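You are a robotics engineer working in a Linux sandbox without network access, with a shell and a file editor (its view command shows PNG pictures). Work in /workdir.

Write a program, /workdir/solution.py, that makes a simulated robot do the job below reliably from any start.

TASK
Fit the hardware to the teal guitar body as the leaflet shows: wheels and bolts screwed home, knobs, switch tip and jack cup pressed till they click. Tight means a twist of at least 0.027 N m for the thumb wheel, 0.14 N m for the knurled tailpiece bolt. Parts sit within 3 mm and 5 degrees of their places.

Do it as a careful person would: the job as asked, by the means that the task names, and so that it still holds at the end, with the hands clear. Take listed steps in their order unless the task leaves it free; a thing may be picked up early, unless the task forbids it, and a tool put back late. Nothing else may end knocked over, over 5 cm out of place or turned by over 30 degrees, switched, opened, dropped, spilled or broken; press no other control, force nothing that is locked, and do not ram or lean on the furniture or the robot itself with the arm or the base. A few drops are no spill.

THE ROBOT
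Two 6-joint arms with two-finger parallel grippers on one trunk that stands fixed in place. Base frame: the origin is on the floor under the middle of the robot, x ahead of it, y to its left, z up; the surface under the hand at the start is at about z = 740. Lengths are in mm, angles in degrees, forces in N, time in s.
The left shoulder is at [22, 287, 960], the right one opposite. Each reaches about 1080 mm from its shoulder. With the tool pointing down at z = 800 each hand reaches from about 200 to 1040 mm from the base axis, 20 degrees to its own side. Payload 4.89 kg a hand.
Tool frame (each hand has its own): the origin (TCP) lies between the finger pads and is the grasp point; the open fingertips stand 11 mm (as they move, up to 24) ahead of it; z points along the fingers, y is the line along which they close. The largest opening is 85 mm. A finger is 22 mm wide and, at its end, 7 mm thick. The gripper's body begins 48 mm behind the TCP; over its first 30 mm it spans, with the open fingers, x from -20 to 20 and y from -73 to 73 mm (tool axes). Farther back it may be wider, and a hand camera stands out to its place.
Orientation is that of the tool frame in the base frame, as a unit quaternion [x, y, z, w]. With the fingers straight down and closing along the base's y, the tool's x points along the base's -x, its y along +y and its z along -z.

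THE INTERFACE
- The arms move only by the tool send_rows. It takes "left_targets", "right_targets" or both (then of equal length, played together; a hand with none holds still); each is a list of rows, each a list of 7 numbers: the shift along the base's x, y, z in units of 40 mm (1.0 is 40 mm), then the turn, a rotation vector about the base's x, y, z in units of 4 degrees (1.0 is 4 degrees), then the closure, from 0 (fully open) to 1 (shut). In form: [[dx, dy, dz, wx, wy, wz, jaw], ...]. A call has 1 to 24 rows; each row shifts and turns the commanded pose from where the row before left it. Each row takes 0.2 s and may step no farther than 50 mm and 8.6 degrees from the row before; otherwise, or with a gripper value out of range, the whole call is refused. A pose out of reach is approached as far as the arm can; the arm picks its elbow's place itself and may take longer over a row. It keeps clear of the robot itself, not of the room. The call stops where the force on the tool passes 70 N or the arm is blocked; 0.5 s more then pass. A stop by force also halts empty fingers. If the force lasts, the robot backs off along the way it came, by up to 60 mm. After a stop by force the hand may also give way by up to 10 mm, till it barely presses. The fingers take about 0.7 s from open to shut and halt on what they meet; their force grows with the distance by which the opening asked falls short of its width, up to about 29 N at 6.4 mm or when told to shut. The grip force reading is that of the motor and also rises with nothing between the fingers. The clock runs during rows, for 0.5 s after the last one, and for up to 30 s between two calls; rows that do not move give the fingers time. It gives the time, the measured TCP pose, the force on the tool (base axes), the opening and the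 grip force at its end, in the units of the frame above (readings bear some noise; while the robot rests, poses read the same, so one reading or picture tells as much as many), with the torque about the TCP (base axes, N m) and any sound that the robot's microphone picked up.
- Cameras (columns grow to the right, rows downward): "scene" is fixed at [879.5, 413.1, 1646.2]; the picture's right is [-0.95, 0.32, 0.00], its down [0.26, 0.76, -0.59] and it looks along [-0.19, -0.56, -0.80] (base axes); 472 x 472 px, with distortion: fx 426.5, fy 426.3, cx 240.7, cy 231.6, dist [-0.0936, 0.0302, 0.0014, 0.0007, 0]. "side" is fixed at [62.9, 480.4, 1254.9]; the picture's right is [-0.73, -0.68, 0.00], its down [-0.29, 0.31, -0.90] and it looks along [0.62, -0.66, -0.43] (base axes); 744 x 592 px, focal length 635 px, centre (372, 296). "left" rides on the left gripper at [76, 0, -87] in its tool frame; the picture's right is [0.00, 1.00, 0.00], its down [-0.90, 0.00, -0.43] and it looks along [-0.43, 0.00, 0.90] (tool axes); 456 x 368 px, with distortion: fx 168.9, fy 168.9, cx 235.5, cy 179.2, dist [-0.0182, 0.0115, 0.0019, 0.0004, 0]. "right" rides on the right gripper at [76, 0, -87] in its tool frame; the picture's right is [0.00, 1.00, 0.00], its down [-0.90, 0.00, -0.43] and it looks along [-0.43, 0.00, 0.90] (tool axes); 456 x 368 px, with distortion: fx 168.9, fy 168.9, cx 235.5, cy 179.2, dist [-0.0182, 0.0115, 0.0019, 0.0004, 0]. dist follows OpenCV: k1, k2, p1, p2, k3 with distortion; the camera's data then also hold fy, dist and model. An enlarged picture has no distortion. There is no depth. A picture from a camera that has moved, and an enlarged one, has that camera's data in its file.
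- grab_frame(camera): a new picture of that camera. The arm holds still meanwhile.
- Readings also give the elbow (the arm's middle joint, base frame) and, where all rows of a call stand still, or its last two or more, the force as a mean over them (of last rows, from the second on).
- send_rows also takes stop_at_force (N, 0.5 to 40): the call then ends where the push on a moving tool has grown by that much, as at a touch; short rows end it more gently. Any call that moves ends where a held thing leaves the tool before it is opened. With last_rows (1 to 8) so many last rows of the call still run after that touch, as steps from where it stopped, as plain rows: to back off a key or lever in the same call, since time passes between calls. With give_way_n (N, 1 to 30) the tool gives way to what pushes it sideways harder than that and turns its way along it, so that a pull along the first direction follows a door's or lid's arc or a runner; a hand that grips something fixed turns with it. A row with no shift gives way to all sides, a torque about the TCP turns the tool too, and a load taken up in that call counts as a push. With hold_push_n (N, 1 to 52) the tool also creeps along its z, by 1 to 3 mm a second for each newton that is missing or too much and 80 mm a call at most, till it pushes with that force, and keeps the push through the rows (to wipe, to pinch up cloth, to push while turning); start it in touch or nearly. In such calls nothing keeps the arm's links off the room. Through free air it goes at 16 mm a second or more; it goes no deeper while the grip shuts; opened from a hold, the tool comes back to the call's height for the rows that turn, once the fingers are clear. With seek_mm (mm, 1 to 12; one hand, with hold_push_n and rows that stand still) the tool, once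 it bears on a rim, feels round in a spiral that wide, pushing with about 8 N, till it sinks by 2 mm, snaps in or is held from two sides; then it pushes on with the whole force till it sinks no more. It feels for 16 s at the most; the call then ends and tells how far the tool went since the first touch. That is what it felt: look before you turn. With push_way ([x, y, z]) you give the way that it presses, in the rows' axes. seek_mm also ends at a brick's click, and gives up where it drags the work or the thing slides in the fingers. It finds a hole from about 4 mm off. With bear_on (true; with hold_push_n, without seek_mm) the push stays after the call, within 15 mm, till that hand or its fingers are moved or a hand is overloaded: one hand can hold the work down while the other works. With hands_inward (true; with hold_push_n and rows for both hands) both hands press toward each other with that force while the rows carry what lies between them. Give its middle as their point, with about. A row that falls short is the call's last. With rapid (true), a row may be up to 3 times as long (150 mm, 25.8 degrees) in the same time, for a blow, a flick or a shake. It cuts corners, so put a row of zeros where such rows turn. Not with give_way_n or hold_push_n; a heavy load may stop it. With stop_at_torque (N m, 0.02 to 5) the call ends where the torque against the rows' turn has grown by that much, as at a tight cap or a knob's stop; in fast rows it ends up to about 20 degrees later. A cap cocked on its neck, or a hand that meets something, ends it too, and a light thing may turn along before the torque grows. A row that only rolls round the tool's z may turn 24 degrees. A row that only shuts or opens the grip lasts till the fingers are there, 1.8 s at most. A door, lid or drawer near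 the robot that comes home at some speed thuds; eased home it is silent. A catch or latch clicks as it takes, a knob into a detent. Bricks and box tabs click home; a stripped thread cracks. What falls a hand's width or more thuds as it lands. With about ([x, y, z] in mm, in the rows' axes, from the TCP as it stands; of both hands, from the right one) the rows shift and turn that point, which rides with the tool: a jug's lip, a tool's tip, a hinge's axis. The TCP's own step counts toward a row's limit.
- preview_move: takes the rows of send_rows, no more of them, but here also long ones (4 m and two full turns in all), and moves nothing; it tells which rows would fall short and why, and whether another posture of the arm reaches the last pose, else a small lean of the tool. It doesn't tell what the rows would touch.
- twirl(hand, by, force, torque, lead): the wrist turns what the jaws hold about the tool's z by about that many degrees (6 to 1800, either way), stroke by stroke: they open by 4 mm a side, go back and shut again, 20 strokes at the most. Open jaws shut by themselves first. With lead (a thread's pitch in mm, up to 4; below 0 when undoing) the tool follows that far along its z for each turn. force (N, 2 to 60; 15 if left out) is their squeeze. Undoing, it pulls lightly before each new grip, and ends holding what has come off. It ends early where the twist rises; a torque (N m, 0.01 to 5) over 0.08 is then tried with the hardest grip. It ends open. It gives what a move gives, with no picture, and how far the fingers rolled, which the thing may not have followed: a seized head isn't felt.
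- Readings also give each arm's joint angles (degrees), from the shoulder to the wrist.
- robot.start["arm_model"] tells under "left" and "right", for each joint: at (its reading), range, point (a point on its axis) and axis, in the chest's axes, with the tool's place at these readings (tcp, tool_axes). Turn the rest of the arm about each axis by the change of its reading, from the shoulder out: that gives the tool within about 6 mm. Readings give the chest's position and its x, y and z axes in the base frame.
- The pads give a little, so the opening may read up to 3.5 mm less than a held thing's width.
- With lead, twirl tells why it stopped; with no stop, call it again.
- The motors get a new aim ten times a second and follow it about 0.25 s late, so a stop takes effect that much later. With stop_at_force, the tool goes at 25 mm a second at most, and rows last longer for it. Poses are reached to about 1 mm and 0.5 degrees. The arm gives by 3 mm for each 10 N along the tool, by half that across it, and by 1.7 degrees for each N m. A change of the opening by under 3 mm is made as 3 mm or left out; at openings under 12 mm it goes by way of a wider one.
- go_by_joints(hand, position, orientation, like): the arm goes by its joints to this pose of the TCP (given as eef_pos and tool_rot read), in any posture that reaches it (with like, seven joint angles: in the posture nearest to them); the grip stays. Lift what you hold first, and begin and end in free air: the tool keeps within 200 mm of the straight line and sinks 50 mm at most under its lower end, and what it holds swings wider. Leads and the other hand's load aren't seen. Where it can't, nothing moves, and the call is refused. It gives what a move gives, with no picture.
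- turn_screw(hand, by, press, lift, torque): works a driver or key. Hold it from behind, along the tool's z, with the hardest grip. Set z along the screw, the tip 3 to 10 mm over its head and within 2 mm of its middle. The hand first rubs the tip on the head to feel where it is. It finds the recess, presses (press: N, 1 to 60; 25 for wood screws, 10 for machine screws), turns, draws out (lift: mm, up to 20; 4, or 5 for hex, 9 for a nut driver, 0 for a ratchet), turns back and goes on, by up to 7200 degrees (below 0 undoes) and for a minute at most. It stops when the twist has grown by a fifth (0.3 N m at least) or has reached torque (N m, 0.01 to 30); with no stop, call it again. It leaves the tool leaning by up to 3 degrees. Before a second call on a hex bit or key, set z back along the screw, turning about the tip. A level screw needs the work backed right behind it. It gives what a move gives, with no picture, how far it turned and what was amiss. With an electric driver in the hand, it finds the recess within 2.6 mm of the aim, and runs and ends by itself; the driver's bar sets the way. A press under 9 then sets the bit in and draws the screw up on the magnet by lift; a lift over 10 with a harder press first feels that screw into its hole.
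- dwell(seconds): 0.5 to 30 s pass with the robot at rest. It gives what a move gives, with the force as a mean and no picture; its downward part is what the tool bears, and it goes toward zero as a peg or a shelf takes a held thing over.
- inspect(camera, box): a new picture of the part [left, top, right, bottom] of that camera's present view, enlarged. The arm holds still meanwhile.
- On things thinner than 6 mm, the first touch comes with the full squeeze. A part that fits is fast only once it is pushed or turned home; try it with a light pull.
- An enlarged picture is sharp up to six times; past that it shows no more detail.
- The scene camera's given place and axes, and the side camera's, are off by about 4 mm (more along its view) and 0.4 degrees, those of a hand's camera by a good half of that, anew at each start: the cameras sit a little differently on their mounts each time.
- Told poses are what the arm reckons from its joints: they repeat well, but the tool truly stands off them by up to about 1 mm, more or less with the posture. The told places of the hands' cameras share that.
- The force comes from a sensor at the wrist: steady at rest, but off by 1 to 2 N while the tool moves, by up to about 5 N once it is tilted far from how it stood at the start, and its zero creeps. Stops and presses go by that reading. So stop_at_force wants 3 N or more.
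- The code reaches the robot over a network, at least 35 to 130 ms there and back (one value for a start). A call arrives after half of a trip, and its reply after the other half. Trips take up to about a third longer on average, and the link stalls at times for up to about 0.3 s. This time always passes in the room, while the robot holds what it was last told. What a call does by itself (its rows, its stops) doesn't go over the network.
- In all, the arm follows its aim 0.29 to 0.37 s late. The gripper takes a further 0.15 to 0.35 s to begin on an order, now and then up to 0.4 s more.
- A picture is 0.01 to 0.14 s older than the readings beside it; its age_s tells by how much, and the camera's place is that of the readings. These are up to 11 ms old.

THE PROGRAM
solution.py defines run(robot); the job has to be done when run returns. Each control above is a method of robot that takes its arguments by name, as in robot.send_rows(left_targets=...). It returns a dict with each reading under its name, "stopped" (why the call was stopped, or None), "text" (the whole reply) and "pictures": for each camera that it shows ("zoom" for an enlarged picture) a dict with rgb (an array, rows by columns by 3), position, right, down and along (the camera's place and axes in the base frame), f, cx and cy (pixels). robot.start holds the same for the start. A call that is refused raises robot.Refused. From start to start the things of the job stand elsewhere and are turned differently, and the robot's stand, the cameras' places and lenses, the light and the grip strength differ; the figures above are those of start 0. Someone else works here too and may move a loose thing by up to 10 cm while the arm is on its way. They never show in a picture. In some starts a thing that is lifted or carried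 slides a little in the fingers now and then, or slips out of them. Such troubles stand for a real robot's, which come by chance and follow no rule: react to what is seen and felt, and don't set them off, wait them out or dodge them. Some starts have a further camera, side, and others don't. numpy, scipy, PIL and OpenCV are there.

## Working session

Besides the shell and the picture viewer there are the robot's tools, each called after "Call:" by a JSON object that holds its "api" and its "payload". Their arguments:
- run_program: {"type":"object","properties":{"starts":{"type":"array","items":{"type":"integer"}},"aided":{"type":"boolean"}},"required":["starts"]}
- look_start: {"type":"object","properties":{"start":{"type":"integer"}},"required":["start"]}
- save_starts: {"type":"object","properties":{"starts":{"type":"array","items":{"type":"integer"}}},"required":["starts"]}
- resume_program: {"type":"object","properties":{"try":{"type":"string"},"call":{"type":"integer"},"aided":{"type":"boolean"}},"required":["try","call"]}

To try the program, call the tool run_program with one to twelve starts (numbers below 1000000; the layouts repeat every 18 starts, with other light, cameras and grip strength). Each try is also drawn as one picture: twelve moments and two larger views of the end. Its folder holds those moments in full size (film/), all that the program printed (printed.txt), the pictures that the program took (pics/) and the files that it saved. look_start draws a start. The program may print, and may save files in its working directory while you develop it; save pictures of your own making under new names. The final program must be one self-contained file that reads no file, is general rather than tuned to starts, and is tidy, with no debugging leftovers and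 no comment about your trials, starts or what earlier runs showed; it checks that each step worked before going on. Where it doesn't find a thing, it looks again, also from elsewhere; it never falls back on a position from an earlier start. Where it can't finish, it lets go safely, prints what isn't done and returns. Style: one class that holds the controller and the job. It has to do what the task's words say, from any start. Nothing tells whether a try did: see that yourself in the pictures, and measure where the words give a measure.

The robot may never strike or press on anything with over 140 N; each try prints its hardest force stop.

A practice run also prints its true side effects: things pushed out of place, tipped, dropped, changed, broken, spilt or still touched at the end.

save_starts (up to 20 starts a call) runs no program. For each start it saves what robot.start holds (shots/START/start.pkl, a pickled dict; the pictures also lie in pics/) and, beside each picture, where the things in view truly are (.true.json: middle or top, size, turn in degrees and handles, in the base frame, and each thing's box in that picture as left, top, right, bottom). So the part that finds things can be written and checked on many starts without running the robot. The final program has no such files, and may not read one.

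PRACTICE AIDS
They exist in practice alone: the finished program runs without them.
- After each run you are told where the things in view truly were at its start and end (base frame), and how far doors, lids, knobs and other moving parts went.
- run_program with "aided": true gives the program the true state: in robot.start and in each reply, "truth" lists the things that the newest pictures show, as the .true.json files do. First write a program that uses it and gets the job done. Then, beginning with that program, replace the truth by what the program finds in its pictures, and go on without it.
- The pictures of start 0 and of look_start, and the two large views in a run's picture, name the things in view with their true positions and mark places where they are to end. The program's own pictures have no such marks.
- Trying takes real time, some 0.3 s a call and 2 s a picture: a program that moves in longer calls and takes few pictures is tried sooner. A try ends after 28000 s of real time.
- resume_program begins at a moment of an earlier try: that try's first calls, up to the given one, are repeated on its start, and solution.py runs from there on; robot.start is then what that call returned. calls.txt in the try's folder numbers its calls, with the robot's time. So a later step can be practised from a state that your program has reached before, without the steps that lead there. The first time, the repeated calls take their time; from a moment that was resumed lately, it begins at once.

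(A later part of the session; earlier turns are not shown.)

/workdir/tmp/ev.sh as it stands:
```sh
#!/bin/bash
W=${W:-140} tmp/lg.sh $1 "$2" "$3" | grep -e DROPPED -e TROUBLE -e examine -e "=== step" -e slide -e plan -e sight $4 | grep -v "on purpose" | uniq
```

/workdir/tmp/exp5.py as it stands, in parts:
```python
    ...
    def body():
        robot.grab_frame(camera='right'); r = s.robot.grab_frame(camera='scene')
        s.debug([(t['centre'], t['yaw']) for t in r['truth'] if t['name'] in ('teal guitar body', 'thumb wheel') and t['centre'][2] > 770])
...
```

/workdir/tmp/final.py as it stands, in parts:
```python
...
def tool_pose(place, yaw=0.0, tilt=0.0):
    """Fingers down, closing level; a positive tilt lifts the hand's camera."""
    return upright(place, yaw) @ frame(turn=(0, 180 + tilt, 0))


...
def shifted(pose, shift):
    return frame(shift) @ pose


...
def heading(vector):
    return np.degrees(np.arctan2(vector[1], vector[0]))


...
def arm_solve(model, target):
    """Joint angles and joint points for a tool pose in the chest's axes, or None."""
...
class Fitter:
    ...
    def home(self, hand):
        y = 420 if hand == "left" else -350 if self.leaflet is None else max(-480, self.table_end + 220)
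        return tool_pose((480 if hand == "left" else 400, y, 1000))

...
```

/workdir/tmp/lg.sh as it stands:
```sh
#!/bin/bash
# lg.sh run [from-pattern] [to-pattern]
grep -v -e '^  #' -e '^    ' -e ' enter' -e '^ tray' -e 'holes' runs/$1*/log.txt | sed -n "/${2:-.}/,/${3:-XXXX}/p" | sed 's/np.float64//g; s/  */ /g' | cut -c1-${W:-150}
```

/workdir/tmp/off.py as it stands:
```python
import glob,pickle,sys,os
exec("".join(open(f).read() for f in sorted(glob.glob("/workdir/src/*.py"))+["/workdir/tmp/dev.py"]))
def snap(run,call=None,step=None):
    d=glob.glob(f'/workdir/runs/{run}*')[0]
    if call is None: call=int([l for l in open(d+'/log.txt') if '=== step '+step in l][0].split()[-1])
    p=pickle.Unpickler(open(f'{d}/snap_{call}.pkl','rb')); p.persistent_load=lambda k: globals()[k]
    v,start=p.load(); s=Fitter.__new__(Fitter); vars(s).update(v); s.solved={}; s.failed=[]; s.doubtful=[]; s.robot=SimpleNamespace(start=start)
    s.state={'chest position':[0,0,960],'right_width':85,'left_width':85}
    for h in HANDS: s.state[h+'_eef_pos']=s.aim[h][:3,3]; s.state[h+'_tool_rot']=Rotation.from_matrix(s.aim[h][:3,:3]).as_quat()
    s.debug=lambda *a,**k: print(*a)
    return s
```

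View /workdir/tmp/a.png

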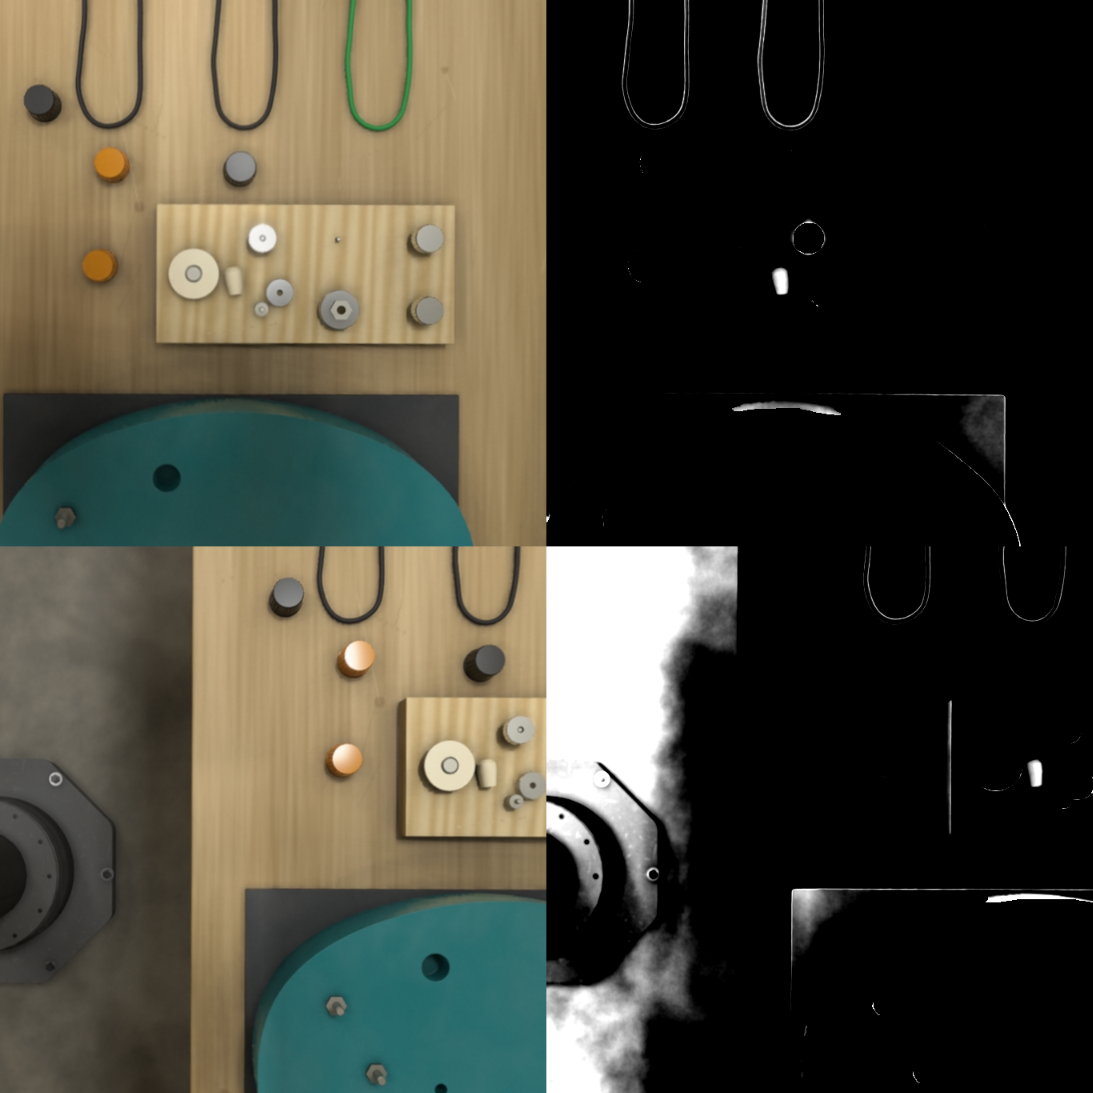

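```bash
cd /workdir; for n in 217 219 225; do echo == $n; f=runs/032_start$n/log.txt; awk '/=== step switch tip/{p=1} /=== step jack/{p=0} p' $f | grep -v "   off\|   slid" | cut -c1-190 | head -75; done
```

```text
== 217
 === step switch tip 0 call 617
 slide right [761.74 -10.88 786.64] [59.09 10.42  0.  ] [-80.  20.   0.] 0
  #618 t1081/6 r 16  [761.2, -10.4, 822.0] [-79.9, 20.0, 0.1] F[0.3, 0.3, 0.1] Tz0.01 w0.0 g22.5 
  #619 t1085/3 r 15 {'stop_at_force': 3} [761.4, -10.8, 787.6] [-79.9, 20.0, 0.1] F[0.7, 0.0, 0.8] Tz0.04 w0.0 g22.8 
  #620 t1088/3 r 14 {'stop_at_force': 5} [819.8, -0.4, 787.5] [-80.0, 20.0, 0.0] F[0.2, -0.1, 0.7] Tz0.0 w0.0 g21.9 
  #621 t1090/1 r 2  [817.2, -0.6, 797.4] [-79.9, 20.0, 0.1] F[1.0, 0.1, -0.2] Tz0.03 w0.0 g22.1 
 TROUBLE it lies too awkwardly
 === step switch tip 1 call 621
  #622 t1091/1 r 1  [817.2, -0.5, 797.4] [-79.9, 20.0, 0.1] F[1.0, 0.1, -0.4] Tz0.03 w6.1 g0.0 
  #623 t1092/1 r 3  [817.5, -0.6, 837.3] [-79.9, 20.0, 0.1] F[0.8, 0.6, 0.3] Tz0.03 w6.1 g0.0 
  #624 t1096/4 r 15  [737.0, -320.9, 1095.6] [-0.2, -0.1, -0.2] F[0.4, 0.4, 0.6] Tz0.0 w84.7 g0.0 
[79] body [-1.17 -1.87 -0.12] 0.39 0.65 0.81
  #626 t1103/5 r 9  [792.9, -470.2, 860.7] [-0.3, 0.1, -0.1] F[0.2, 0.3, 0.4] Tz0.01 w18.0 g0.0 
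[80] on site switch tip [-5.32  0.25 14.7 ] 0.0 0.23
  #628 t1107/4 r 16  [817.0, -3.1, 1069.4] [0.0, -9.8, -0.2] F[0.1, 0.0, 0.0] Tz-0.01 w85.3 g0.0 
[81] survey [850.73  -3.06 740.  ]
  #633 t1113/3 r 12  [807.0, -12.7, 874.4] [-60.1, 0.1, -0.2] F[0.1, 0.0, 0.7] Tz0.02 w85.3 g0.1 
  #635 t1118/3 r 21  [806.6, -21.2, 874.5] [60.2, 0.0, 0.0] F[0.4, 0.5, 0.5] Tz0.01 w85.3 g0.1 
[83] examine switch tip [808.71 -15.79 761.81] 84.0 0.46 0.62 1.41
 enter switch tip [808.71 -15.79 761.81] 84.0 1.87
 plan right [49.4  0.  -0. ] [811.94 -12.02 781.22] 26.0 False 84.0
  #637 t1123/4 r 3  [811.9, -11.9, 826.5] [49.4, 0.1, 0.0] F[0.2, 0.3, 0.0] Tz0.01 w25.8 g0.1 
[84] sight switch tip [-0.03  0.22  0.04] 84.0 0.55
  #639 t1124/1 r 2  [811.9, -12.1, 795.2] [49.9, 0.1, 0.2] F[0.6, 0.3, 1.3] Tz0.03 w25.8 g0.1 
  #640 t1126/2 r 5 {'stop_at_force': 5} [812.1, -12.1, 781.4] [49.9, 0.1, 0.2] F[0.2, -0.1, 0.9] Tz0.04 w25.8 g0.0 
  #641 t1127/2 r 1  [812.1, -12.1, 781.5] [49.9, 0.1, 0.2] F[0.2, -0.5, 0.8] Tz0.02 w11.6 g34.0 
  #642 t1129/2 r 4  [811.9, -12.1, 806.8] [49.9, 0.1, 0.2] F[0.3, 0.4, 0.1] Tz0.0 w11.6 g33.9 
  #643 t1132/4 r 14  [751.3, -158.7, 850.8] [120.3, 0.1, 0.1] F[0.4, 0.7, 0.2] Tz0.02 w11.6 g33.7 
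[85] hold switch tip [ 0.09 -0.11  0.31] [-0.01 -0.07 -0.09] 0.65
  #645 t1134/2 r 3  [751.3, -158.5, 821.0] [120.3, 0.1, 0.1] F[0.6, 0.1, 1.1] Tz0.02 w11.6 g33.6 
  #646 t1136/3 r 10 {'stop_at_force': 3} [750.6, -158.4, 810.2] [120.3, 0.1, 0.1] F[0.6, -0.1, 1.1] Tz0.02 w11.6 g33.8 stopped in row 10 (rightF's li
  #647 t1138/2 r 1  [750.6, -158.4, 810.2] [120.3, 0.1, 0.1] F[0.6, -0.1, 0.8] Tz0.02 w18.0 g0.1 
  #648 t1140/1 r 4  [751.0, -158.7, 835.6] [120.3, 0.1, 0.1] F[0.2, 0.0, -0.1] Tz0.0 w18.0 g0.0 
 plan right [120.39  55.     0.  ] [ 744.96 -148.22  809.04] 26.0 False 0.0
  #649 t1143/2 r 11  [745.1, -148.0, 853.9] [120.4, 54.8, 0.1] F[-0.9, 1.0, -0.7] Tz0.02 w25.8 g0.0 
[86] sight switch tip [-0.36 -0.84  0.07] 84.0 0.72
  #651 t1144/1 r 2  [743.3, -149.6, 823.3] [123.5, 54.9, -0.0] F[-1.1, 0.8, 0.1] Tz0.04 w25.8 g0.2 
  #652 t1146/1 r 5 {'stop_at_force': 5} [743.8, -149.9, 809.0] [123.5, 54.9, -0.0] F[-0.9, 0.9, -0.1] Tz0.02 w25.8 g0.1 
  #653 t1147/2 r 1  [743.7, -149.9, 809.1] [123.5, 54.9, -0.0] F[-0.7, 0.7, 0.4] Tz0.06 w11.6 g33.6 
  #654 t1149/2 r 4  [743.3, -150.0, 834.0] [123.8, 54.9, 0.1] F[-0.8, 1.2, -0.7] Tz-0.02 w11.6 g33.4 
  #655 t1154/7 r 24  [736.8, -162.3, 852.0] [2.7, -27.5, -0.1] F[0.1, 1.2, 0.5] Tz-0.12 w11.6 g34.0 
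  #656 t1156/2 r 2  [736.6, -162.4, 852.0] [0.6, -29.3, -0.2] F[0.0, 1.0, -0.1] Tz-0.1 w11.6 g34.1 
[87] hold switch tip [-1.19  0.57 -0.1 ] [ 0.32  0.04 -0.  ] 0.63
  #658 t1157/2 r 3  [738.0, -163.0, 821.5] [0.6, -29.3, -0.2] F[0.2, 1.3, 0.4] Tz-0.12 w11.6 g33.6 
  #659 t1160/4 r 10 {'stop_at_force': 3} [737.9, -163.3, 812.6] [0.6, -29.3, -0.2] F[0.2, 1.6, 1.3] Tz-0.14 w11.6 g33.4 stopped in row 9 (rightF's lin
  #660 t1162/2 r 1  [737.9, -163.3, 812.6] [0.6, -29.3, -0.2] F[0.3, 1.3, 0.7] Tz-0.12 w18.4 g0.1 
  #661 t1163/1 r 4  [726.3, -163.1, 834.1] [0.6, -29.3, -0.2] F[0.2, 0.7, -0.2] Tz-0.09 w18.4 g0.0 
 plan right [0. 0. 0.] [ 753.26 -162.38  815.89] 26.0 True 0.0
  #662 t1165/1 r 6  [753.6, -162.6, 860.5] [0.0, 0.0, 0.0] F[0.5, 0.3, 0.4] Tz0.02 w26.5 g0.0 
[88] sight switch tip [-0.81 -0.59 -0.54] 0.0 0.84
  #664 t1166/1 r 2  [752.6, -163.2, 829.0] [0.0, 0.0, 0.0] F[0.7, -0.1, 0.8] Tz0.02 w26.5 g0.0 
  #665 t1168/1 r 5 {'stop_at_force': 5} [752.9, -163.3, 815.2] [0.0, 0.0, 0.0] F[0.3, 0.4, 0.8] Tz0.03 w26.5 g0.1 
  #666 t1170/1 r 1  [752.8, -163.3, 815.3] [0.0, 0.0, 0.0] F[0.0, 0.3, 0.5] Tz0.04 w11.6 g33.8 
  #667 t1171/2 r 4  [753.0, -163.3, 840.4] [0.0, 0.0, 0.0] F[0.3, 0.1, -0.1] Tz0.0 w11.6 g34.0 
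  #668 t1175/5 r 16  [806.1, -470.0, 855.7] [0.5, 0.0, 0.0] F[0.4, 0.2, 0.6] Tz0.02 w11.6 g33.8 
[89] hold switch tip [ 0.4   0.21 -0.1 ] [-0.12  0.43 -0.  ] 0.75
[90] site [-0.56  0.98  0.04] 0.0 0.74
  #671 t1177/3 r 2  [792.9, -470.0, 841.4] [0.5, -0.6, 0.3] F[0.0, 0.2, 0.9] Tz0.03 w11.6 g33.4 
  #672 t1179/5 r 7 {'stop_at_force': 4} [793.2, -469.8, 833.8] [0.5, -0.6, 0.3] F[0.7, -0.4, 2.4] Tz0.02 w11.6 g33.9 stopped in row 7 (rightF's lin
 foot switch tip 17.86
  #673 t1182/8 r 10 {'stop_at_force': 20} [793.2, -469.7, 825.4] [0.5, -0.9, 0.2] F[0.0, -0.8, 13.8] Tz0.04 w11.6 g33.9 heard: snap
 pushed 9.47 True
  #674 t1184/4 r 1  [793.2, -469.7, 825.5] [0.5, -0.9, 0.2] F[0.5, -0.3, 0.9] Tz0.02 w18.0 g0.0 
  #675 t1185/1 r 3  [793.6, -469.4, 860.5] [0.0, -0.1, -0.1] F[0.5, 0.5, 0.3] Tz0.0 w18.4 g0.0 
[91] on site switch tip [0.26 0.93 9.07] 0.0 0.75
  #677 t1186/1 r 2  [793.2, -470.8, 860.5] [0.0, -0.1, -0.1] F[0.3, 0.3, 0.1] Tz0.01 w18.4 g0.1 
[92] on site switch tip [0.21 0.53 9.12] 0.0 0.72
== 219
 === step switch tip 0 call 607
 plan right [81.37  0.    0.  ] [761.91  -1.58 781.19] 26.0 False 84.0
  #608 t1078/3 r 16  [761.3, -1.0, 825.8] [81.5, 0.3, -0.2] F[0.6, 0.4, 0.8] Tz0.03 w25.9 g0.1 
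[77] sight switch tip [-0.2   1.25 -0.07] 84.0 0.69
  #610 t1079/1 r 2  [761.8, -0.6, 795.2] [82.1, 0.2, -0.1] F[1.3, 1.0, 1.3] Tz0.01 w25.9 g0.0 
  #611 t1081/1 r 5 {'stop_at_force': 5} [762.2, -0.6, 781.7] [82.1, 0.1, -0.1] F[0.8, 0.8, 1.6] Tz0.02 w25.9 g0.0 
  #612 t1082/1 r 1  [762.2, -0.7, 781.7] [82.1, 0.1, -0.1] F[1.1, 0.7, 1.7] Tz0.01 w12.0 g35.5 
  #613 t1083/2 r 4  [761.9, -0.8, 806.0] [82.1, 0.2, -0.1] F[1.1, 0.9, 0.5] Tz0.0 w12.0 g35.6 
  #614 t1089/7 r 24  [766.6, -95.6, 850.9] [-57.0, -0.1, 0.1] F[0.9, 0.7, 0.6] Tz0.02 w12.0 g36.1 
  #615 t1090/1 r 2  [767.0, -97.9, 851.8] [-59.7, -0.1, 0.1] F[0.9, 1.2, 0.3] Tz0.02 w12.0 g35.3 
[78] hold switch tip [ 0.29  0.01 -0.84] [-0.01 -0.65  0.09] 0.78
  #617 t1092/2 r 3  [766.8, -96.4, 820.9] [-59.7, 0.6, 0.1] F[0.9, 0.4, 1.1] Tz0.03 w12.0 g35.6 
  #618 t1094/5 r 10 {'stop_at_force': 3} [766.9, -96.2, 810.1] [-59.7, 0.6, 0.1] F[0.3, 1.0, 1.7] Tz0.02 w12.0 g35.6 stopped in row 10 (rightF's li
  #619 t1096/3 r 1  [766.9, -96.2, 810.1] [-59.7, 0.6, 0.1] F[0.8, 0.8, 1.3] Tz0.02 w18.4 g0.0 
  #620 t1097/1 r 4  [766.4, -96.9, 835.0] [-59.7, 0.6, 0.1] F[0.6, 0.7, 0.2] Tz0.02 w18.4 g0.1 
 plan right [120.23  55.     0.  ] [761.36 -87.43 809.04] 26.0 False 0.0
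  #621 t1098/1 r 1  [766.4, -97.0, 848.3] [-59.7, 0.6, 0.1] F[0.6, 0.5, 0.3] Tz0.01 w18.4 g0.1 
  #622 t1104/5 r 24  [760.3, -263.6, 851.8] [57.5, 36.1, 0.4] F[-0.2, 2.6, -1.3] Tz0.18 w26.4 g0.1 
  #623 t1108/4 r 18  [760.4, -87.6, 853.8] [120.3, 55.1, 0.0] F[-0.9, -3.0, -1.9] Tz0.31 w26.4 g0.1 
[79] sight switch tip [-0.61  0.54 -0.07] 84.0 0.73
  #625 t1110/1 r 2  [761.7, -87.2, 823.0] [118.5, 55.1, -0.1] F[-0.7, -2.5, -1.5] Tz0.25 w26.4 g0.0 
  #626 t1111/1 r 5 {'stop_at_force': 5} [762.0, -87.3, 809.3] [118.5, 55.1, -0.1] F[-1.0, -1.9, -1.9] Tz0.23 w26.4 g0.0 
  #627 t1113/1 r 1  [762.0, -87.3, 809.2] [118.5, 55.1, -0.1] F[-0.7, -1.7, -1.9] Tz0.21 w12.0 g35.6 
  #628 t1114/2 r 4  [761.2, -87.0, 834.0] [118.5, 55.1, -0.1] F[-0.5, -2.5, -2.5] Tz0.22 w12.0 g35.9 
 TROUBLE there is no place to set it down
 === step switch tip 1 call 628
  #629 t1116/2 r 3  [761.7, -87.0, 874.2] [118.5, 54.9, -0.1] F[-0.5, -1.9, -2.3] Tz0.17 w12.0 g35.3 
  #630 t1121/7 r 23  [787.2, -271.8, 1095.6] [0.2, -0.0, 0.2] F[0.7, 1.0, -0.1] Tz0.0 w12.0 g35.5 
[80] body [-0.74 -0.46  0.22] 0.3 0.65 0.8
  #632 t1128/9 r 14  [837.8, -419.6, 850.8] [0.4, -29.0, 0.2] F[0.5, -2.9, 1.9] Tz0.19 w12.0 g36.2 
[81] hold switch tip [-1.08  0.47  0.51] [ 0.29  0.61 -0.  ] 0.72
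[82] site [-0.96  0.61 -0.13] 0.0 0.64
  #635 t1130/3 r 2  [826.8, -419.3, 835.5] [0.2, -29.4, -0.6] F[0.3, -2.7, 1.4] Tz0.19 w12.0 g36.0 
  #636 t1132/3 r 7 {'stop_at_force': 4} [826.3, -419.2, 832.9] [0.2, -29.3, -0.6] F[-0.8, -2.4, 2.2] Tz0.19 w12.0 g35.4 stopped in row 4 (rightF's lin
 foot switch tip 22.25
  #637 t1133/4 r 4  [839.5, -419.7, 850.6] [0.2, -29.3, -0.6] F[-0.2, -2.6, 0.6] Tz0.18 w12.0 g35.9 
[83] hold switch tip [-0.61  0.16  0.29] [0.32 0.08 0.  ] 0.73
[84] site [-0.88  0.55 -0.07] 0.0 0.64
  #640 t1135/3 r 2  [827.7, -419.1, 835.4] [0.8, -29.8, -0.7] F[-0.2, -2.7, 1.2] Tz0.19 w12.0 g36.2 
  #641 t1136/5 r 7 {'stop_at_force': 4} [827.8, -419.5, 833.2] [0.8, -29.8, -0.7] F[0.4, -2.7, 1.8] Tz0.2 w12.0 g35.6 stopped in row 5 (rightF's lin
 foot switch tip 22.96
  #642 t1142/19 r 3 {'hold_push_n': 6, 'seek_mm': 3, 'push_way': [0, 0, -1]} [825.3, -419.0, 827.1] [-1.0, -30.4, -0.8] F[1.0, -2.7, 2.3] Tz0.19 w11.5 g35.2 the right tool went since the fir
 felt switch tip 17.02
  #643 t1145/9 r 10 {'stop_at_force': 20} [825.0, -418.9, 820.7] [-0.9, -31.1, -0.9] F[-3.4, -2.6, 14.4] Tz0.25 w11.5 g35.4 heard: snap
 pushed 10.82 True
  #644 t1147/4 r 1  [825.0, -418.9, 820.8] [-0.9, -31.1, -0.9] F[0.2, -3.0, 0.8] Tz0.23 w18.4 g0.2 
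  #645 t1150/2 r 9  [843.0, -419.2, 861.1] [-0.1, -0.2, 0.1] F[1.1, 0.7, 1.1] Tz0.0 w18.4 g0.0 
[85] on site switch tip [-0.11  0.6   9.47] 0.0 0.68
  #647 t1151/1 r 2  [843.9, -420.5, 859.8] [-0.1, -0.2, 0.1] F[0.7, 0.6, 1.1] Tz0.02 w18.4 g0.0 
[86] on site switch tip [-0.7   0.71 10.39] 0.0 0.63
== 225
 === step switch tip 0 call 626
 plan right [-101.53   55.      0.  ] [753.17 120.53 780.03] 18.0 False 0.0
  #627 t1088/4 r 22  [752.9, 120.6, 825.1] [-101.6, 54.8, -0.2] F[-0.6, -0.6, 0.0] Tz-0.02 w18.0 g0.1 
[81] sight switch tip [ 0.64 -1.27 -0.03] 84.0 0.76
 plan right [-107.59   55.      0.  ] [751.21 119.93 780.  ] 18.0 False 0.0
  #629 t1089/2 r 3  [751.6, 119.8, 825.0] [-107.8, 55.1, -0.2] F[-0.5, -0.4, -0.2] Tz-0.02 w18.0 g0.0 
[82] sight switch tip [ 0.1  -0.02 -0.02] 84.0 0.74
  #631 t1091/2 r 2  [751.8, 119.8, 795.5] [-107.7, 55.2, -0.2] F[-0.6, 0.3, -0.4] Tz-0.06 w18.0 g0.1 the right forearm leant on something, up to 10 N
  #632 t1093/6 r 5 {'stop_at_force': 5} [754.7, 117.7, 808.1] [-106.7, 55.6, 1.1] F[-0.3, -0.4, -1.1] Tz0.01 w18.0 g0.2 the right forearm leant on something, up to 81 N | hardest press of ba
 TROUBLE the fingers met something
 === step switch tip 1 call 632
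  #633 t1094/1 r 3  [754.8, 117.6, 848.0] [-106.7, 55.6, 1.2] F[0.1, -0.5, -0.6] Tz0.06 w18.0 g0.0 hardest press of base, trunk or arm so far: 80 N | stops so far: 1
  #634 t1100/3 r 21  [787.5, -222.5, 1095.5] [-0.0, 0.2, -0.1] F[0.0, -0.3, -0.8] Tz-0.01 w85.3 g0.0 hardest press of base, trunk or arm so far: 80 N | stops so far: 1
[83] body [-1.1   0.47  0.49] 0.28 0.66 0.8
  #636 t1106/4 r 9  [842.8, -369.9, 860.9] [0.0, 0.1, 0.1] F[0.1, 0.0, 0.0] Tz-0.05 w18.0 g0.1 hardest press of base, trunk or arm so far: 80 N | stops so far: 1
[84] on site switch tip [-3.3  -3.62 11.62] -0.0 0.26
  #638 t1110/2 r 14  [399.9, -402.3, 999.7] [0.0, 0.0, 0.1] F[0.2, 0.5, -0.7] Tz-0.03 w18.0 g0.0 hardest press of base, trunk or arm so far: 80 N | stops so far: 1
  #639 t1113/2 l 13  [783.5, 144.4, 1070.1] [-0.2, 0.3, 0.3] F[0.1, 0.6, 0.3] Tz0.01 w85.0 g0.0 hardest press of base, trunk or arm so far: 80 N | stops so far: 1
[85] survey [758.98 144.09 740.  ]
  #644 t1119/3 l 11  [754.2, 141.2, 876.1] [-60.0, 0.1, 0.1] F[0.4, 0.0, 0.2] Tz0.01 w85.0 g0.0 hardest press of base, trunk or arm so far: 80 N | stops so far: 1
  #646 t1124/4 l 21  [754.6, 133.4, 876.0] [59.9, -0.2, -0.1] F[0.3, -0.2, 0.3] Tz-0.01 w85.0 g0.1 hardest press of base, trunk or arm so far: 80 N | stops so far: 1
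[87] examine switch tip [756.54 136.75 761.58] 84.0 0.66 0.74 1.49
 enter switch tip [756.54 136.75 761.58] 84.0 2.15
 plan left [-107.39   55.      0.  ] [751.64 121.09 779.82] 18.0 False 0.0
  #648 t1132/5 l 24  [752.1, 123.9, 831.8] [-84.7, 47.7, -0.4] F[-1.2, 0.3, -1.0] Tz-0.14 w18.4 g0.0 hardest press of base, trunk or arm so far: 80 N | stops so far: 1
  #649 t1134/3 l 7  [752.4, 121.6, 825.5] [-107.3, 54.9, 0.2] F[-1.4, 1.0, -1.7] Tz-0.21 w18.4 g0.1 hardest press of base, trunk or arm so far: 80 N | stops so far: 1
[88] sight switch tip [ 0.11 -0.34  0.05] 84.0 0.75
  #651 t1135/1 l 2  [752.0, 120.9, 793.7] [-107.4, 55.0, 0.0] F[-1.5, 1.1, -1.1] Tz-0.21 w18.4 g0.0 hardest press of base, trunk or arm so far: 80 N | stops so far: 1
  #652 t1137/2 l 5 {'stop_at_force': 5} [751.9, 121.0, 779.5] [-107.3, 54.9, 0.1] F[-1.3, 0.9, -1.3] Tz-0.19 w18.4 g0.1 hardest press of base, trunk or arm so far: 80 N | stops so far: 1
  #653 t1139/2 l 1  [751.9, 121.0, 779.4] [-107.3, 54.9, 0.1] F[-1.3, 0.9, -1.2] Tz-0.19 w11.9 g28.3 hardest press of base, trunk or arm so far: 80 N | stops so far: 1
  #654 t1140/2 l 4  [751.5, 121.1, 804.8] [-107.3, 54.9, 0.1] F[-1.1, 1.1, -2.1] Tz-0.2 w11.9 g27.9 hardest press of base, trunk or arm so far: 80 N | stops so far: 1
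  #655 t1146/7 l 24  [751.1, -51.8, 851.3] [0.1, -29.1, -0.0] F[0.6, 0.5, -0.2] Tz-0.01 w11.9 g28.3 hardest press of base, trunk or arm so far: 80 N | stops so far: 1
  #656 t1147/1 l 1  [751.2, -51.7, 851.4] [0.1, -29.1, -0.0] F[0.6, 1.0, -0.1] Tz-0.03 w11.9 g28.1 hardest press of base, trunk or arm so far: 80 N | stops so far: 1
[89] hold switch tip [-1.45  0.44  0.22] [0.48 0.21 0.  ] 0.78
  #658 t1149/2 l 3  [753.7, -51.8, 821.9] [0.3, -29.3, -0.8] F[0.7, 0.5, 0.1] Tz0.0 w11.9 g27.9 hardest press of base, trunk or arm so far: 80 N | stops so far: 1
  #659 t1151/4 l 10 {'stop_at_force': 3} [753.5, -51.7, 812.5] [0.3, -29.3, -0.8] F[0.6, 0.8, 1.2] Tz-0.01 w11.9 g27.4 hardest press of base, trunk or arm so far: 80 N | stops so far: 1 | st
  #660 t1152/2 l 1  [753.5, -51.7, 812.5] [0.3, -29.3, -0.8] F[0.7, 0.6, 0.4] Tz-0.01 w17.6 g0.1 hardest press of base, trunk or arm so far: 80 N | stops so far: 1
  #661 t1154/1 l 4  [741.4, -51.6, 833.8] [0.3, -29.3, -0.8] F[0.9, 0.4, -0.1] Tz-0.03 w17.6 g0.0 hardest press of base, trunk or arm so far: 80 N | stops so far: 1
 plan right [0. 0. 0.] [768.44 -51.87 815.89] 26.0 True 0.0
  #662 t1159/4 l 16  [479.2, 420.1, 1000.3] [-0.2, -0.1, 0.0] F[0.7, -0.5, -0.2] Tz0.01 w17.6 g0.1 hardest press of base, trunk or arm so far: 80 N | stops so far: 1
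  #663 t1163/3 r 16  [768.7, -51.8, 861.0] [0.0, 0.1, 0.1] F[-0.6, -0.3, -0.6] Tz-0.03 w25.9 g0.0 hardest press of base, trunk or arm so far: 80 N | stops so far: 1
[90] sight switch tip [ 1.04 -0.18 -0.3 ] 0.0 0.86
  #665 t1164/1 r 2  [769.5, -52.4, 830.1] [0.0, 0.1, 0.1] F[-0.1, -0.3, -0.1] Tz-0.01 w25.6 g0.1 hardest press of base, trunk or arm so far: 80 N | stops so far: 1
  #666 t1166/1 r 5 {'stop_at_force': 5} [769.8, -52.4, 815.8] [0.0, 0.1, 0.1] F[-0.4, -0.1, -0.4] Tz-0.04 w25.6 g0.0 hardest press of base, trunk or arm so far: 80 N | stops so far: 1
  #667 t1167/2 r 1  [769.8, -52.4, 815.8] [0.0, 0.1, 0.1] F[-0.1, -0.4, -0.4] Tz-0.02 w11.9 g27.8 hardest press of base, trunk or arm so far: 80 N | stops so far: 1
  #668 t1168/2 r 4  [769.5, -52.4, 840.4] [0.0, 0.1, 0.1] F[0.3, -0.1, -0.5] Tz-0.04 w11.9 g28.1 hardest press of base, trunk or arm so far: 80 N | stops so far: 1
  #669 t1172/5 r 16  [854.8, -370.2, 856.3] [0.0, 0.1, 0.1] F[-0.4, 0.1, 0.1] Tz-0.03 w11.9 g28.3 hardest press of base, trunk or arm so far: 80 N | stops so far: 1
[91] hold switch tip [ 0.31  0.02 -0.13] [ 0.03 -0.14  0.  ] 0.71
[92] site [-0.02  0.8   0.01] -0.0 0.71
  #672 t1174/3 r 2  [843.6, -369.2, 841.2] [0.5, 0.1, 0.1] F[-0.2, -0.5, -0.3] Tz-0.02 w11.9 g28.2 hardest press of base, trunk or arm so far: 80 N | stops so far: 1
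  #673 t1176/6 r 7 {'stop_at_force': 4} [843.5, -368.6, 834.2] [0.5, 0.1, 0.1] F[-0.2, 0.0, 0.7] Tz-0.03 w11.9 g27.3 hardest press of base, trunk or arm so far: 80 N | stops so far: 1 | stop
 foot switch tip 17.97
  #674 t1179/9 r 10 {'stop_at_force': 20} [843.4, -368.3, 825.9] [0.5, -0.0, 0.1] F[-3.8, -0.7, 12.3] Tz-0.03 w11.9 g27.8 heard: snap | hardest press of base, trunk or arm so far: 80 N | sto
 pushed 9.67 True
  #675 t1181/4 r 1  [843.4, -368.4, 825.9] [0.5, 0.1, 0.1] F[0.0, -0.7, -0.3] Tz-0.03 w18.4 g0.0 hardest press of base, trunk or arm so far: 80 N | stops so far: 1
  #676 t1182/1 r 3  [843.0, -369.8, 860.4] [0.0, 0.1, 0.1] F[0.1, -0.2, -0.3] Tz-0.04 w18.4 g0.1 hardest press of base, trunk or arm so far: 80 N | stops so far: 1
[93] on site switch tip [0.17 0.81 9.81] -0.0 0.66
  #678 t1184/1 r 2  [843.0, -369.8, 860.2] [0.0, 0.2, 0.1] F[0.1, -0.3, -0.3] Tz-0.05 w18.4 g0.1 hardest press of base, trunk or arm so far: 80 N | stops so far: 1
[94] on site switch tip [0.13 0.79 9.75] -0.0 0.67
```

```bash
cd /workdir; grep -l leant runs/0[123]*/log.txt; grep -h "leant" runs/032*/log.txt | cut -c1-260; cat > tmp/t13.py <<'E'
exec(open('/workdir/tmp/off.py').read())
s=snap('032_start225',626)
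m=s.robot.start['arm_model']['right']; print({k:np.round(v,2).tolist() for k,v in m.items()})
for hand,p,a in (('right',(751.8,119.8,795.5),(-107.7,55.2)),('right',(754.7,117.7,808.1),(-106.7,55.6)),('left',(751.9,121,779.4),(-107.3,55))):
    ang,pts=arm_solve(s.robot.start['arm_model'][hand],shifted(tool_pose(p,*a),(0,0,-960)))
    print(hand,ang); print((pts+(0,0,960)).round())
print(s.body[:3,3], s.leaflet[:3,3],heading(s.leaflet[:3,0]), s.home('left')[:3,3])
ang,pts=arm_solve(s.robot.start['arm_model']['left'],shifted(s.home('left'),(0,0,-960))); print((pts+(0,0,960)).round())
E
python tmp/t13.py; grep -n "^63[0-3]" runs/032_start225/calls.txt | cut -c1-300; ls runs/032_start225/film
```

```text
runs/027_start107/log.txt
runs/028_start93/log.txt
runs/032_start225/log.txt
  #631 t1091/2 r 2  [751.8, 119.8, 795.5] [-107.7, 55.2, -0.2] F[-0.6, 0.3, -0.4] Tz-0.06 w18.0 g0.1 the right forearm leant on something, up to 10 N
  #632 t1093/6 r 5 {'stop_at_force': 5} [754.7, 117.7, 808.1] [-106.7, 55.6, 1.1] F[-0.3, -0.4, -1.1] Tz0.01 w18.0 g0.2 the right forearm leant on something, up to 81 N | hardest press of base, trunk or arm so far: 80 N | stops so far: 1 | stopped in row 5 (ri
630:630 1089.4 s inspect
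631:631 1090.7 s send_rows
632:632 1093.2 s send_rows
633:633 1094.5 s send_rows
00_0s.png
01_43s.png
02_114s.png
03_161s.png
04_225s.png
05_317s.png
06_392s.png
07_541s.png
08_741s.png
09_915s.png
10_1068s.png
11_1224s.pngTraceback (most recent call last):
  File "/workdir/tmp/t13.py", line 3, in <module>
    m=s.robot.start['arm_model']['right']; print({k:np.round(v,2).tolist() for k,v in m.items()})
                                                    ~~~~~~~~^^^^^
    return _wrapfunc(a, 'round', decimals=decimals, out=out)
    return _wrapit(obj, method, *args, **kwds)
    result = getattr(arr, method)(*args, **kwds)
numpy._core._exceptions._UFuncOutputCastingError: Cannot cast ufunc 'multiply' output from dtype('float64') to dtype('bool') with casting rule 'same_kind'
```

```bash
cd /workdir; sed -i 's/print({k:np.round(v,2).tolist() for k,v in m.items()})/print(m)/' tmp/t13.py; python tmp/t13.py
```

```text
{'at': [-18.17, 0.94, 0.0, 101.77, 102.67, 90.01, -18.14], 'range': [[-170.0, 170.0], [-95.0, 112.0], [0.0, 0.0], [2.0, 164.0], [-66.0, 273.0], [-170.0, 170.0], [-175.0, 175.0]], 'point': [[60.0, -420.0, 0.0], [103.0, -288.9, 0.0], [103.0, -288.9, 0.0], [68.8, -415.5, 424.9], [432.1, -534.8, 338.7], [471.8, -414.1, 338.7], [566.7, -445.3, 238.6]], 'axis': [[0.0, 0.0, 1.0], [0.3118, 0.9501, 0.0], [0.0, 0.0, 0.0], [0.3118, 0.9501, 0.0], [-0.3118, -0.9501, 0.0], [-0.9501, 0.3118, 0.0008], [-0.0008, 0.0001, -1.0]], 'slides': [False, False, False, False, False, False, False], 'tcp': [566.6, -445.3, 96.6], 'tool_axes': [[-1.0, 0.0005, 0.0008], [0.0005, 1.0, 0.0001], [-0.0008, 0.0001, -1.0]]}
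right [ 18.33  61.51   0.    77.02 178.78  48.37 141.88]
[[  60. -420.  960.]
 [  17. -289.  960.]
 [  17. -289.  960.]
 [ 412. -296. 1163.]
 [ 659. -214.  869.]
 [ 619.  -94.  869.]
 [ 716.    9.  877.]]
right [ 17.88  60.53   0.    76.78 176.97  47.19 140.66]
[[  60. -420.  960.]
 [  18. -289.  960.]
 [  18. -289.  960.]
 [ 410. -300. 1169.]
 [ 663. -218.  881.]
 [ 624.  -97.  881.]
 [ 721.    5.  888.]]
left [ 27.99  60.59   0.    64.4  110.15 143.6  -71.78]
[[  60.  420.  960.]
 [  -5.  298.  960.]
 [  -5.  298.  960.]
 [ 384.  240. 1169.]
 [ 667.   89.  944.]
 [ 608.  -23.  944.]
 [ 717.   10.  861.]]
[ 759.91 -124.39  785.  ] [ 972. -224.  740.] 4.0 [ 480.  420. 1000.]
[[  60.  420.  960.]
 [ 104.  289.  960.]
 [ 104.  289.  960.]
 [  -3.  391. 1379.]
 [ 345.  508. 1242.]
 [ 385.  388. 1242.]
 [ 480.  420. 1142.]]
```

View /workdir/runs/032_start225/film.png

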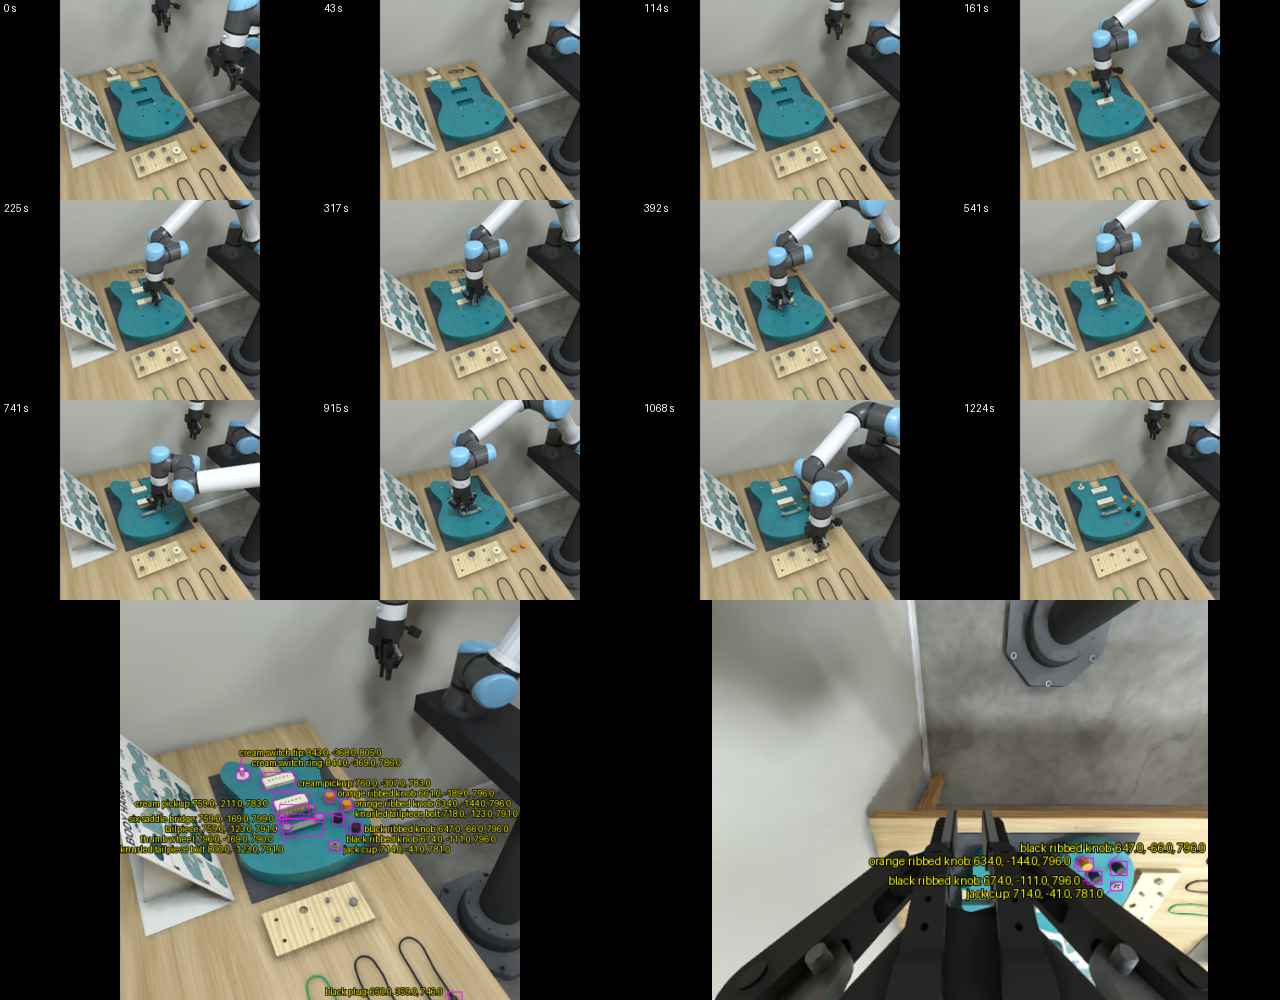

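```bash
cd /workdir; f=runs/032_start223/log.txt; n=$(grep -n "TROUBLE it is not home" $f | cut -d: -f1); sed -n "$((n-22)),$((n+32))p" $f | grep -v "   off\|   slid" | cut -c1-170; for n in 216 221 223 232; do echo == $n; tmp/ev.sh 032_start$n | grep -A8 "TROUBLE the arm" | cut -c1-170; done
```

```text
  #231 t435/1 r 3 {'stop_at_force': 4} [673.0, -269.3, 811.2] [90.2, -0.0, 0.2] F[0.6, 0.6, -0.5] Tz0.03 w24.8 g0.0 
  #232 t436/1 r 1  [673.0, -269.3, 811.2] [90.2, -0.0, 0.2] F[0.1, 0.4, 0.0] Tz0.03 w20.0 g40.1 
  #233 t439/3 r 9 {'stop_at_torque': 0.09} [672.7, -269.9, 810.8] [-89.7, -0.2, -0.0] F[-0.9, -3.0, -0.4] Tz0.1 w20.0 g41.0 
  #234 t440/1 r 1  [672.7, -269.1, 812.0] [-89.8, -0.2, -0.0] F[0.0, 0.2, -0.8] Tz0.03 w24.8 g0.1 
  #235 t443/2 r 11  [673.5, -269.0, 824.4] [90.6, -0.1, 0.1] F[0.3, 0.8, -0.6] Tz0.02 w24.8 g0.0 
  #236 t444/1 r 2  [673.4, -269.0, 824.3] [90.4, -0.1, 0.1] F[0.2, 0.8, -0.8] Tz0.02 w24.8 g0.1 
  #237 t445/1 r 3 {'stop_at_force': 4} [673.1, -269.4, 811.5] [90.4, -0.1, 0.1] F[0.8, 0.5, -0.2] Tz0.03 w24.8 g0.0 
  #238 t447/1 r 1  [672.8, -269.5, 811.5] [90.4, -0.1, 0.2] F[-0.9, 0.0, 0.0] Tz0.02 w20.0 g40.8 
  #239 t448/1 r 9 {'stop_at_torque': 0.09} [672.7, -269.3, 811.6] [88.2, -0.0, -0.2] F[-0.4, 0.7, -0.1] Tz0.01 w19.6 g40.6 stopped in row 2 (right hand): the torque grew 
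  #240 t449/2 r 3  [672.7, -269.3, 811.6] [85.9, 0.1, -0.1] F[-0.2, 0.0, -0.9] Tz0.04 w19.6 g40.9 
  #241 t450/1 r 3  [672.8, -269.3, 811.5] [82.8, -0.0, -0.2] F[1.2, 0.1, -0.2] Tz0.06 w19.6 g40.7 
  #242 t451/1 r 3  [672.8, -269.3, 811.5] [80.2, -0.0, -0.2] F[0.6, 0.5, -0.7] Tz0.07 w19.6 g40.5 
  #243 t453/2 r 3  [672.8, -269.3, 811.5] [77.2, -0.0, -0.2] F[1.3, 0.2, 0.1] Tz0.07 w19.6 g40.5 
  #244 t454/1 r 3  [672.8, -269.3, 811.5] [74.2, -0.0, -0.2] F[1.1, 0.0, -0.2] Tz0.07 w19.6 g40.8 
  #245 t455/2 r 3  [672.9, -269.3, 811.5] [71.7, 0.1, -0.2] F[0.3, 0.6, -0.6] Tz0.3 w19.6 g40.8 
 tighten 0.28
  #246 t457/1 r 1  [673.0, -269.2, 811.6] [70.8, 0.2, -0.0] F[0.3, 0.3, -0.8] Tz0.02 w25.6 g0.1 
  #247 t458/1 r 1  [673.3, -269.3, 824.7] [70.8, 0.2, -0.0] F[0.5, 0.7, -0.4] Tz0.01 w25.6 g0.1 
  #248 t459/1 r 3  [672.4, -270.1, 860.4] [75.5, 0.1, 0.1] F[0.3, 1.0, -0.9] Tz0.03 w25.6 g0.0 
[48] on site thumb wheel [ 0.2  -0.5   4.29] -0.0 0.42
 TROUBLE it is not home
 === step thumb wheel 1 call 249
  #250 t460/1 r 3  [672.3, -269.9, 900.3] [75.5, 0.1, -0.1] F[0.0, 0.3, -1.1] Tz0.01 w25.6 g0.1 
  #251 t464/3 r 14  [735.8, -321.0, 1095.0] [0.6, -0.2, 0.1] F[0.0, 0.8, -0.4] Tz0.0 w85.2 g0.1 
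[49] body [-0.48  0.11  1.09] 0.27 0.69 0.77
  #253 t469/3 r 9  [672.3, -269.9, 860.3] [0.2, 0.1, 0.1] F[0.1, 0.8, -0.2] Tz0.02 w26.0 g0.1 
[50] on site thumb wheel [ 0.73 -0.12  3.47] -0.0 0.69
  #255 t473/3 r 17  [672.5, -269.8, 831.6] [90.4, -0.0, 0.3] F[0.6, 1.0, -0.5] Tz0.03 w26.0 g0.0 
  #256 t475/2 r 5 {'stop_at_force': 4} [672.8, -269.9, 811.4] [90.3, -0.0, 0.3] F[0.5, 0.3, -0.5] Tz0.04 w26.0 g0.1 
  #257 t476/2 r 1  [672.8, -269.9, 811.6] [90.3, -0.0, 0.3] F[0.7, 0.5, -0.2] Tz0.04 w20.0 g41.1 
  #258 t477/1 r 9 {'stop_at_torque': 0.09} [672.8, -269.7, 811.6] [89.1, 0.0, 0.3] F[0.6, 0.5, -0.2] Tz-0.01 w19.2 g40.2 stopped in row 2 (right hand): the torque grew by
  #259 t479/2 r 3  [672.8, -269.7, 811.6] [86.8, 0.1, 0.2] F[0.4, 0.4, -0.2] Tz0.05 w19.2 g40.2 
  #260 t480/2 r 3  [672.8, -269.7, 811.6] [83.7, 0.1, 0.2] F[0.2, -0.3, -0.4] Tz0.07 w19.2 g40.7 
  #261 t481/2 r 3  [672.8, -269.7, 811.6] [80.5, 0.1, 0.2] F[0.5, 0.1, 0.0] Tz0.06 w19.2 g40.3 
  #262 t482/2 r 3  [672.8, -269.7, 811.6] [77.4, 0.1, 0.2] F[0.0, -0.1, 0.0] Tz0.07 w19.2 g40.6 
  #263 t484/2 r 3  [672.8, -269.8, 811.6] [74.8, 0.1, 0.2] F[0.5, 0.2, -0.3] Tz0.2 w19.2 g40.3 
 tighten 0.16
  #264 t485/2 r 1  [672.8, -269.8, 811.6] [74.5, 0.1, 0.2] F[0.1, 0.4, -0.3] Tz0.02 w25.2 g0.0 
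  #265 t486/1 r 1  [672.9, -269.7, 825.0] [74.5, 0.1, 0.2] F[0.6, 0.3, -0.9] Tz0.01 w25.2 g0.1 
  #266 t488/1 r 3  [671.8, -269.7, 860.3] [75.5, -0.0, -0.3] F[0.4, 0.5, -0.6] Tz0.0 w25.2 g0.1 
[51] on site thumb wheel [ 0.75 -0.22  3.74] -0.0 0.53
 === step thumb wheel 0 call 267
 plan right [0. 0. 0.] [729.58  20.48 788.39] 34.0 True 0.0
  #268 t491/3 r 14  [729.3, 20.7, 833.2] [0.2, 0.1, 0.0] F[0.4, 0.6, -0.6] Tz0.01 w34.5 g0.1 
[52] sight thumb wheel [ 0.26 -0.16  0.2 ] 0.0 0.73
  #270 t493/1 r 2  [730.4, 20.6, 802.8] [0.2, 0.1, 0.0] F[0.7, 0.7, -0.5] Tz0.02 w34.5 g0.1 
  #271 t494/2 r 5 {'stop_at_force': 5} [730.4, 20.6, 788.3] [0.2, 0.1, 0.0] F[-0.1, -0.1, -1.0] Tz0.03 w34.5 g0.1 
  #272 t496/2 r 1  [730.4, 20.6, 788.3] [0.2, 0.1, 0.0] F[0.0, 0.0, -0.8] Tz0.03 w20.0 g40.7 
== 216
 TROUBLE the arm was stopped (stopped in row 8 (right hand): the held thing left the tool; the commanded pose is now the measured one)
 === step tailpiece 1 call 326
[46] examine tailpiece [ 661.86 -465.99 745.92] 0.0 0.67 0.7 1.68
 plan right [49.58 20. 0. ] [ 665.64 -461.55 767.41] 32.0 True 0.0
[47] sight tailpiece [-0.2 -0.47 -0.65] 0.0 0.85
 TROUBLE the arm was stopped (stopped in row 6 (right hand): the held thing left the tool; the commanded pose is now the measured one)
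 === step tailpiece 2 call 350
[52] examine tailpiece [ 660.81 -465.55 745.65] 0.0 0.65 0.67 1.54
 plan right [49.11 20. 0. ] [ 664.63 -461.15 767.15] 32.0 True 0.0
[53] sight tailpiece [-0.35 -0. -0.57] 0.0 0.85
 === step tailpiece bolt 0 call 381
 plan left [0. 0. 0.] [844.85 119.8 790.4 ] 34.0 True 0.0
[57] sight tailpiece bolt [-0.15 0.47 0.24] 0.0 0.7
 === step tailpiece bolt 0 call 481
== 221
 TROUBLE the arm was stopped (stopped in row 15 (right hand): the held thing left the tool; the commanded pose is now the measured one)
 === step bridge 1 call 298
[40] examine bridge [ 585.31 -256.67 791.16] 90.0 0.37 0.53 1.79
 plan right [-0.36 -0. 0. ] [ 616.31 -256.86 814.63] 27.0 False 28.0
[41] sight bridge [ 0.12 -0.62 0.03] 90.0 0.81
[44] examine bridge [752.68 -81.76 791.02] 0.0 0.65 0.67 1.72
 plan right [16.77 0. -0. ] [752.68 -81.76 809.87] 27.0 True 0.0
[45] sight bridge [-0.04 -0.22 0.14] 0.0 0.89
 === step tailpiece 0 call 348
== 223
 TROUBLE the arm was stopped (stopped in row 24 (right hand): the held thing left the tool; the commanded pose is now the measured one)
 === step pickup 1 call 81
[24] examine pickup [ 757.42 -184.62 799.89] 0.0 0.77 0.85 1.97
 plan right [-0.74 -0. 0. ] [ 757.42 -184.62 823.19] 49.0 True 0.0
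[25] sight pickup [-0.42 0.13 -0.39] 0.0 0.98
 === step thumb wheel 0 call 110
[31] examine thumb wheel [ 746.53 -410.98 803.06] 110.76 0.08 0.0 1.22
[33] examine thumb wheel [ 389.37 -440.87 753.01] 114.44 0.0 0.0 0.83
[36] examine thumb wheel [ 813.26 -401.79 795.37] 106.29 0.0 0.0 1.07
== 232
 TROUBLE the arm was stopped (stopped in row 5 (right hand): the held thing left the tool; the commanded pose is now the measured one)
 === step bridge 1 call 315
[45] examine bridge [ 645.57 -173.55 802.8 ] 0.0 0.66 0.68 1.68
 plan right [ 7.45 -0. -0. ] [ 645.57 -173.55 821.65] 27.0 True 0.0
[46] sight bridge [-0.07 -0.24 0.19] 0.0 0.8
 === step tailpiece 0 call 344
 plan right [44.35 35. 0. ] [ 552.49 -505.16 767.39] 38.53 False 0.0
[50] sight tailpiece [ 0.44 0.16 -0.34] 0.0 0.89
 TROUBLE the arm was stopped (stopped in row 4 (right hand): the held thing left the tool; the commanded pose is now the measured one)
 === step tailpiece 1 call 350
[54] examine tailpiece [ 546.41 -510.9 746. ] 0.0 0.57 0.64 1.43
 plan right [34.98 50. 0. ] [ 554.02 -505.57 765.13] 32.0 False 0.0
[55] sight tailpiece [-0.04 0.21 -0.17] 0.0 0.82
 plan right [ 0.32 -0. -0. ] [ 640.37 -210. 810.66] 32.0 True 0.0
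[57] sight tailpiece [ 1.02 -0.01 -0.74] 0.0 0.88
 === step tailpiece bolt 0 call 391
 plan left [0. 0. 0.] [794.94 120.18 790.36] 34.0 True 0.0
```

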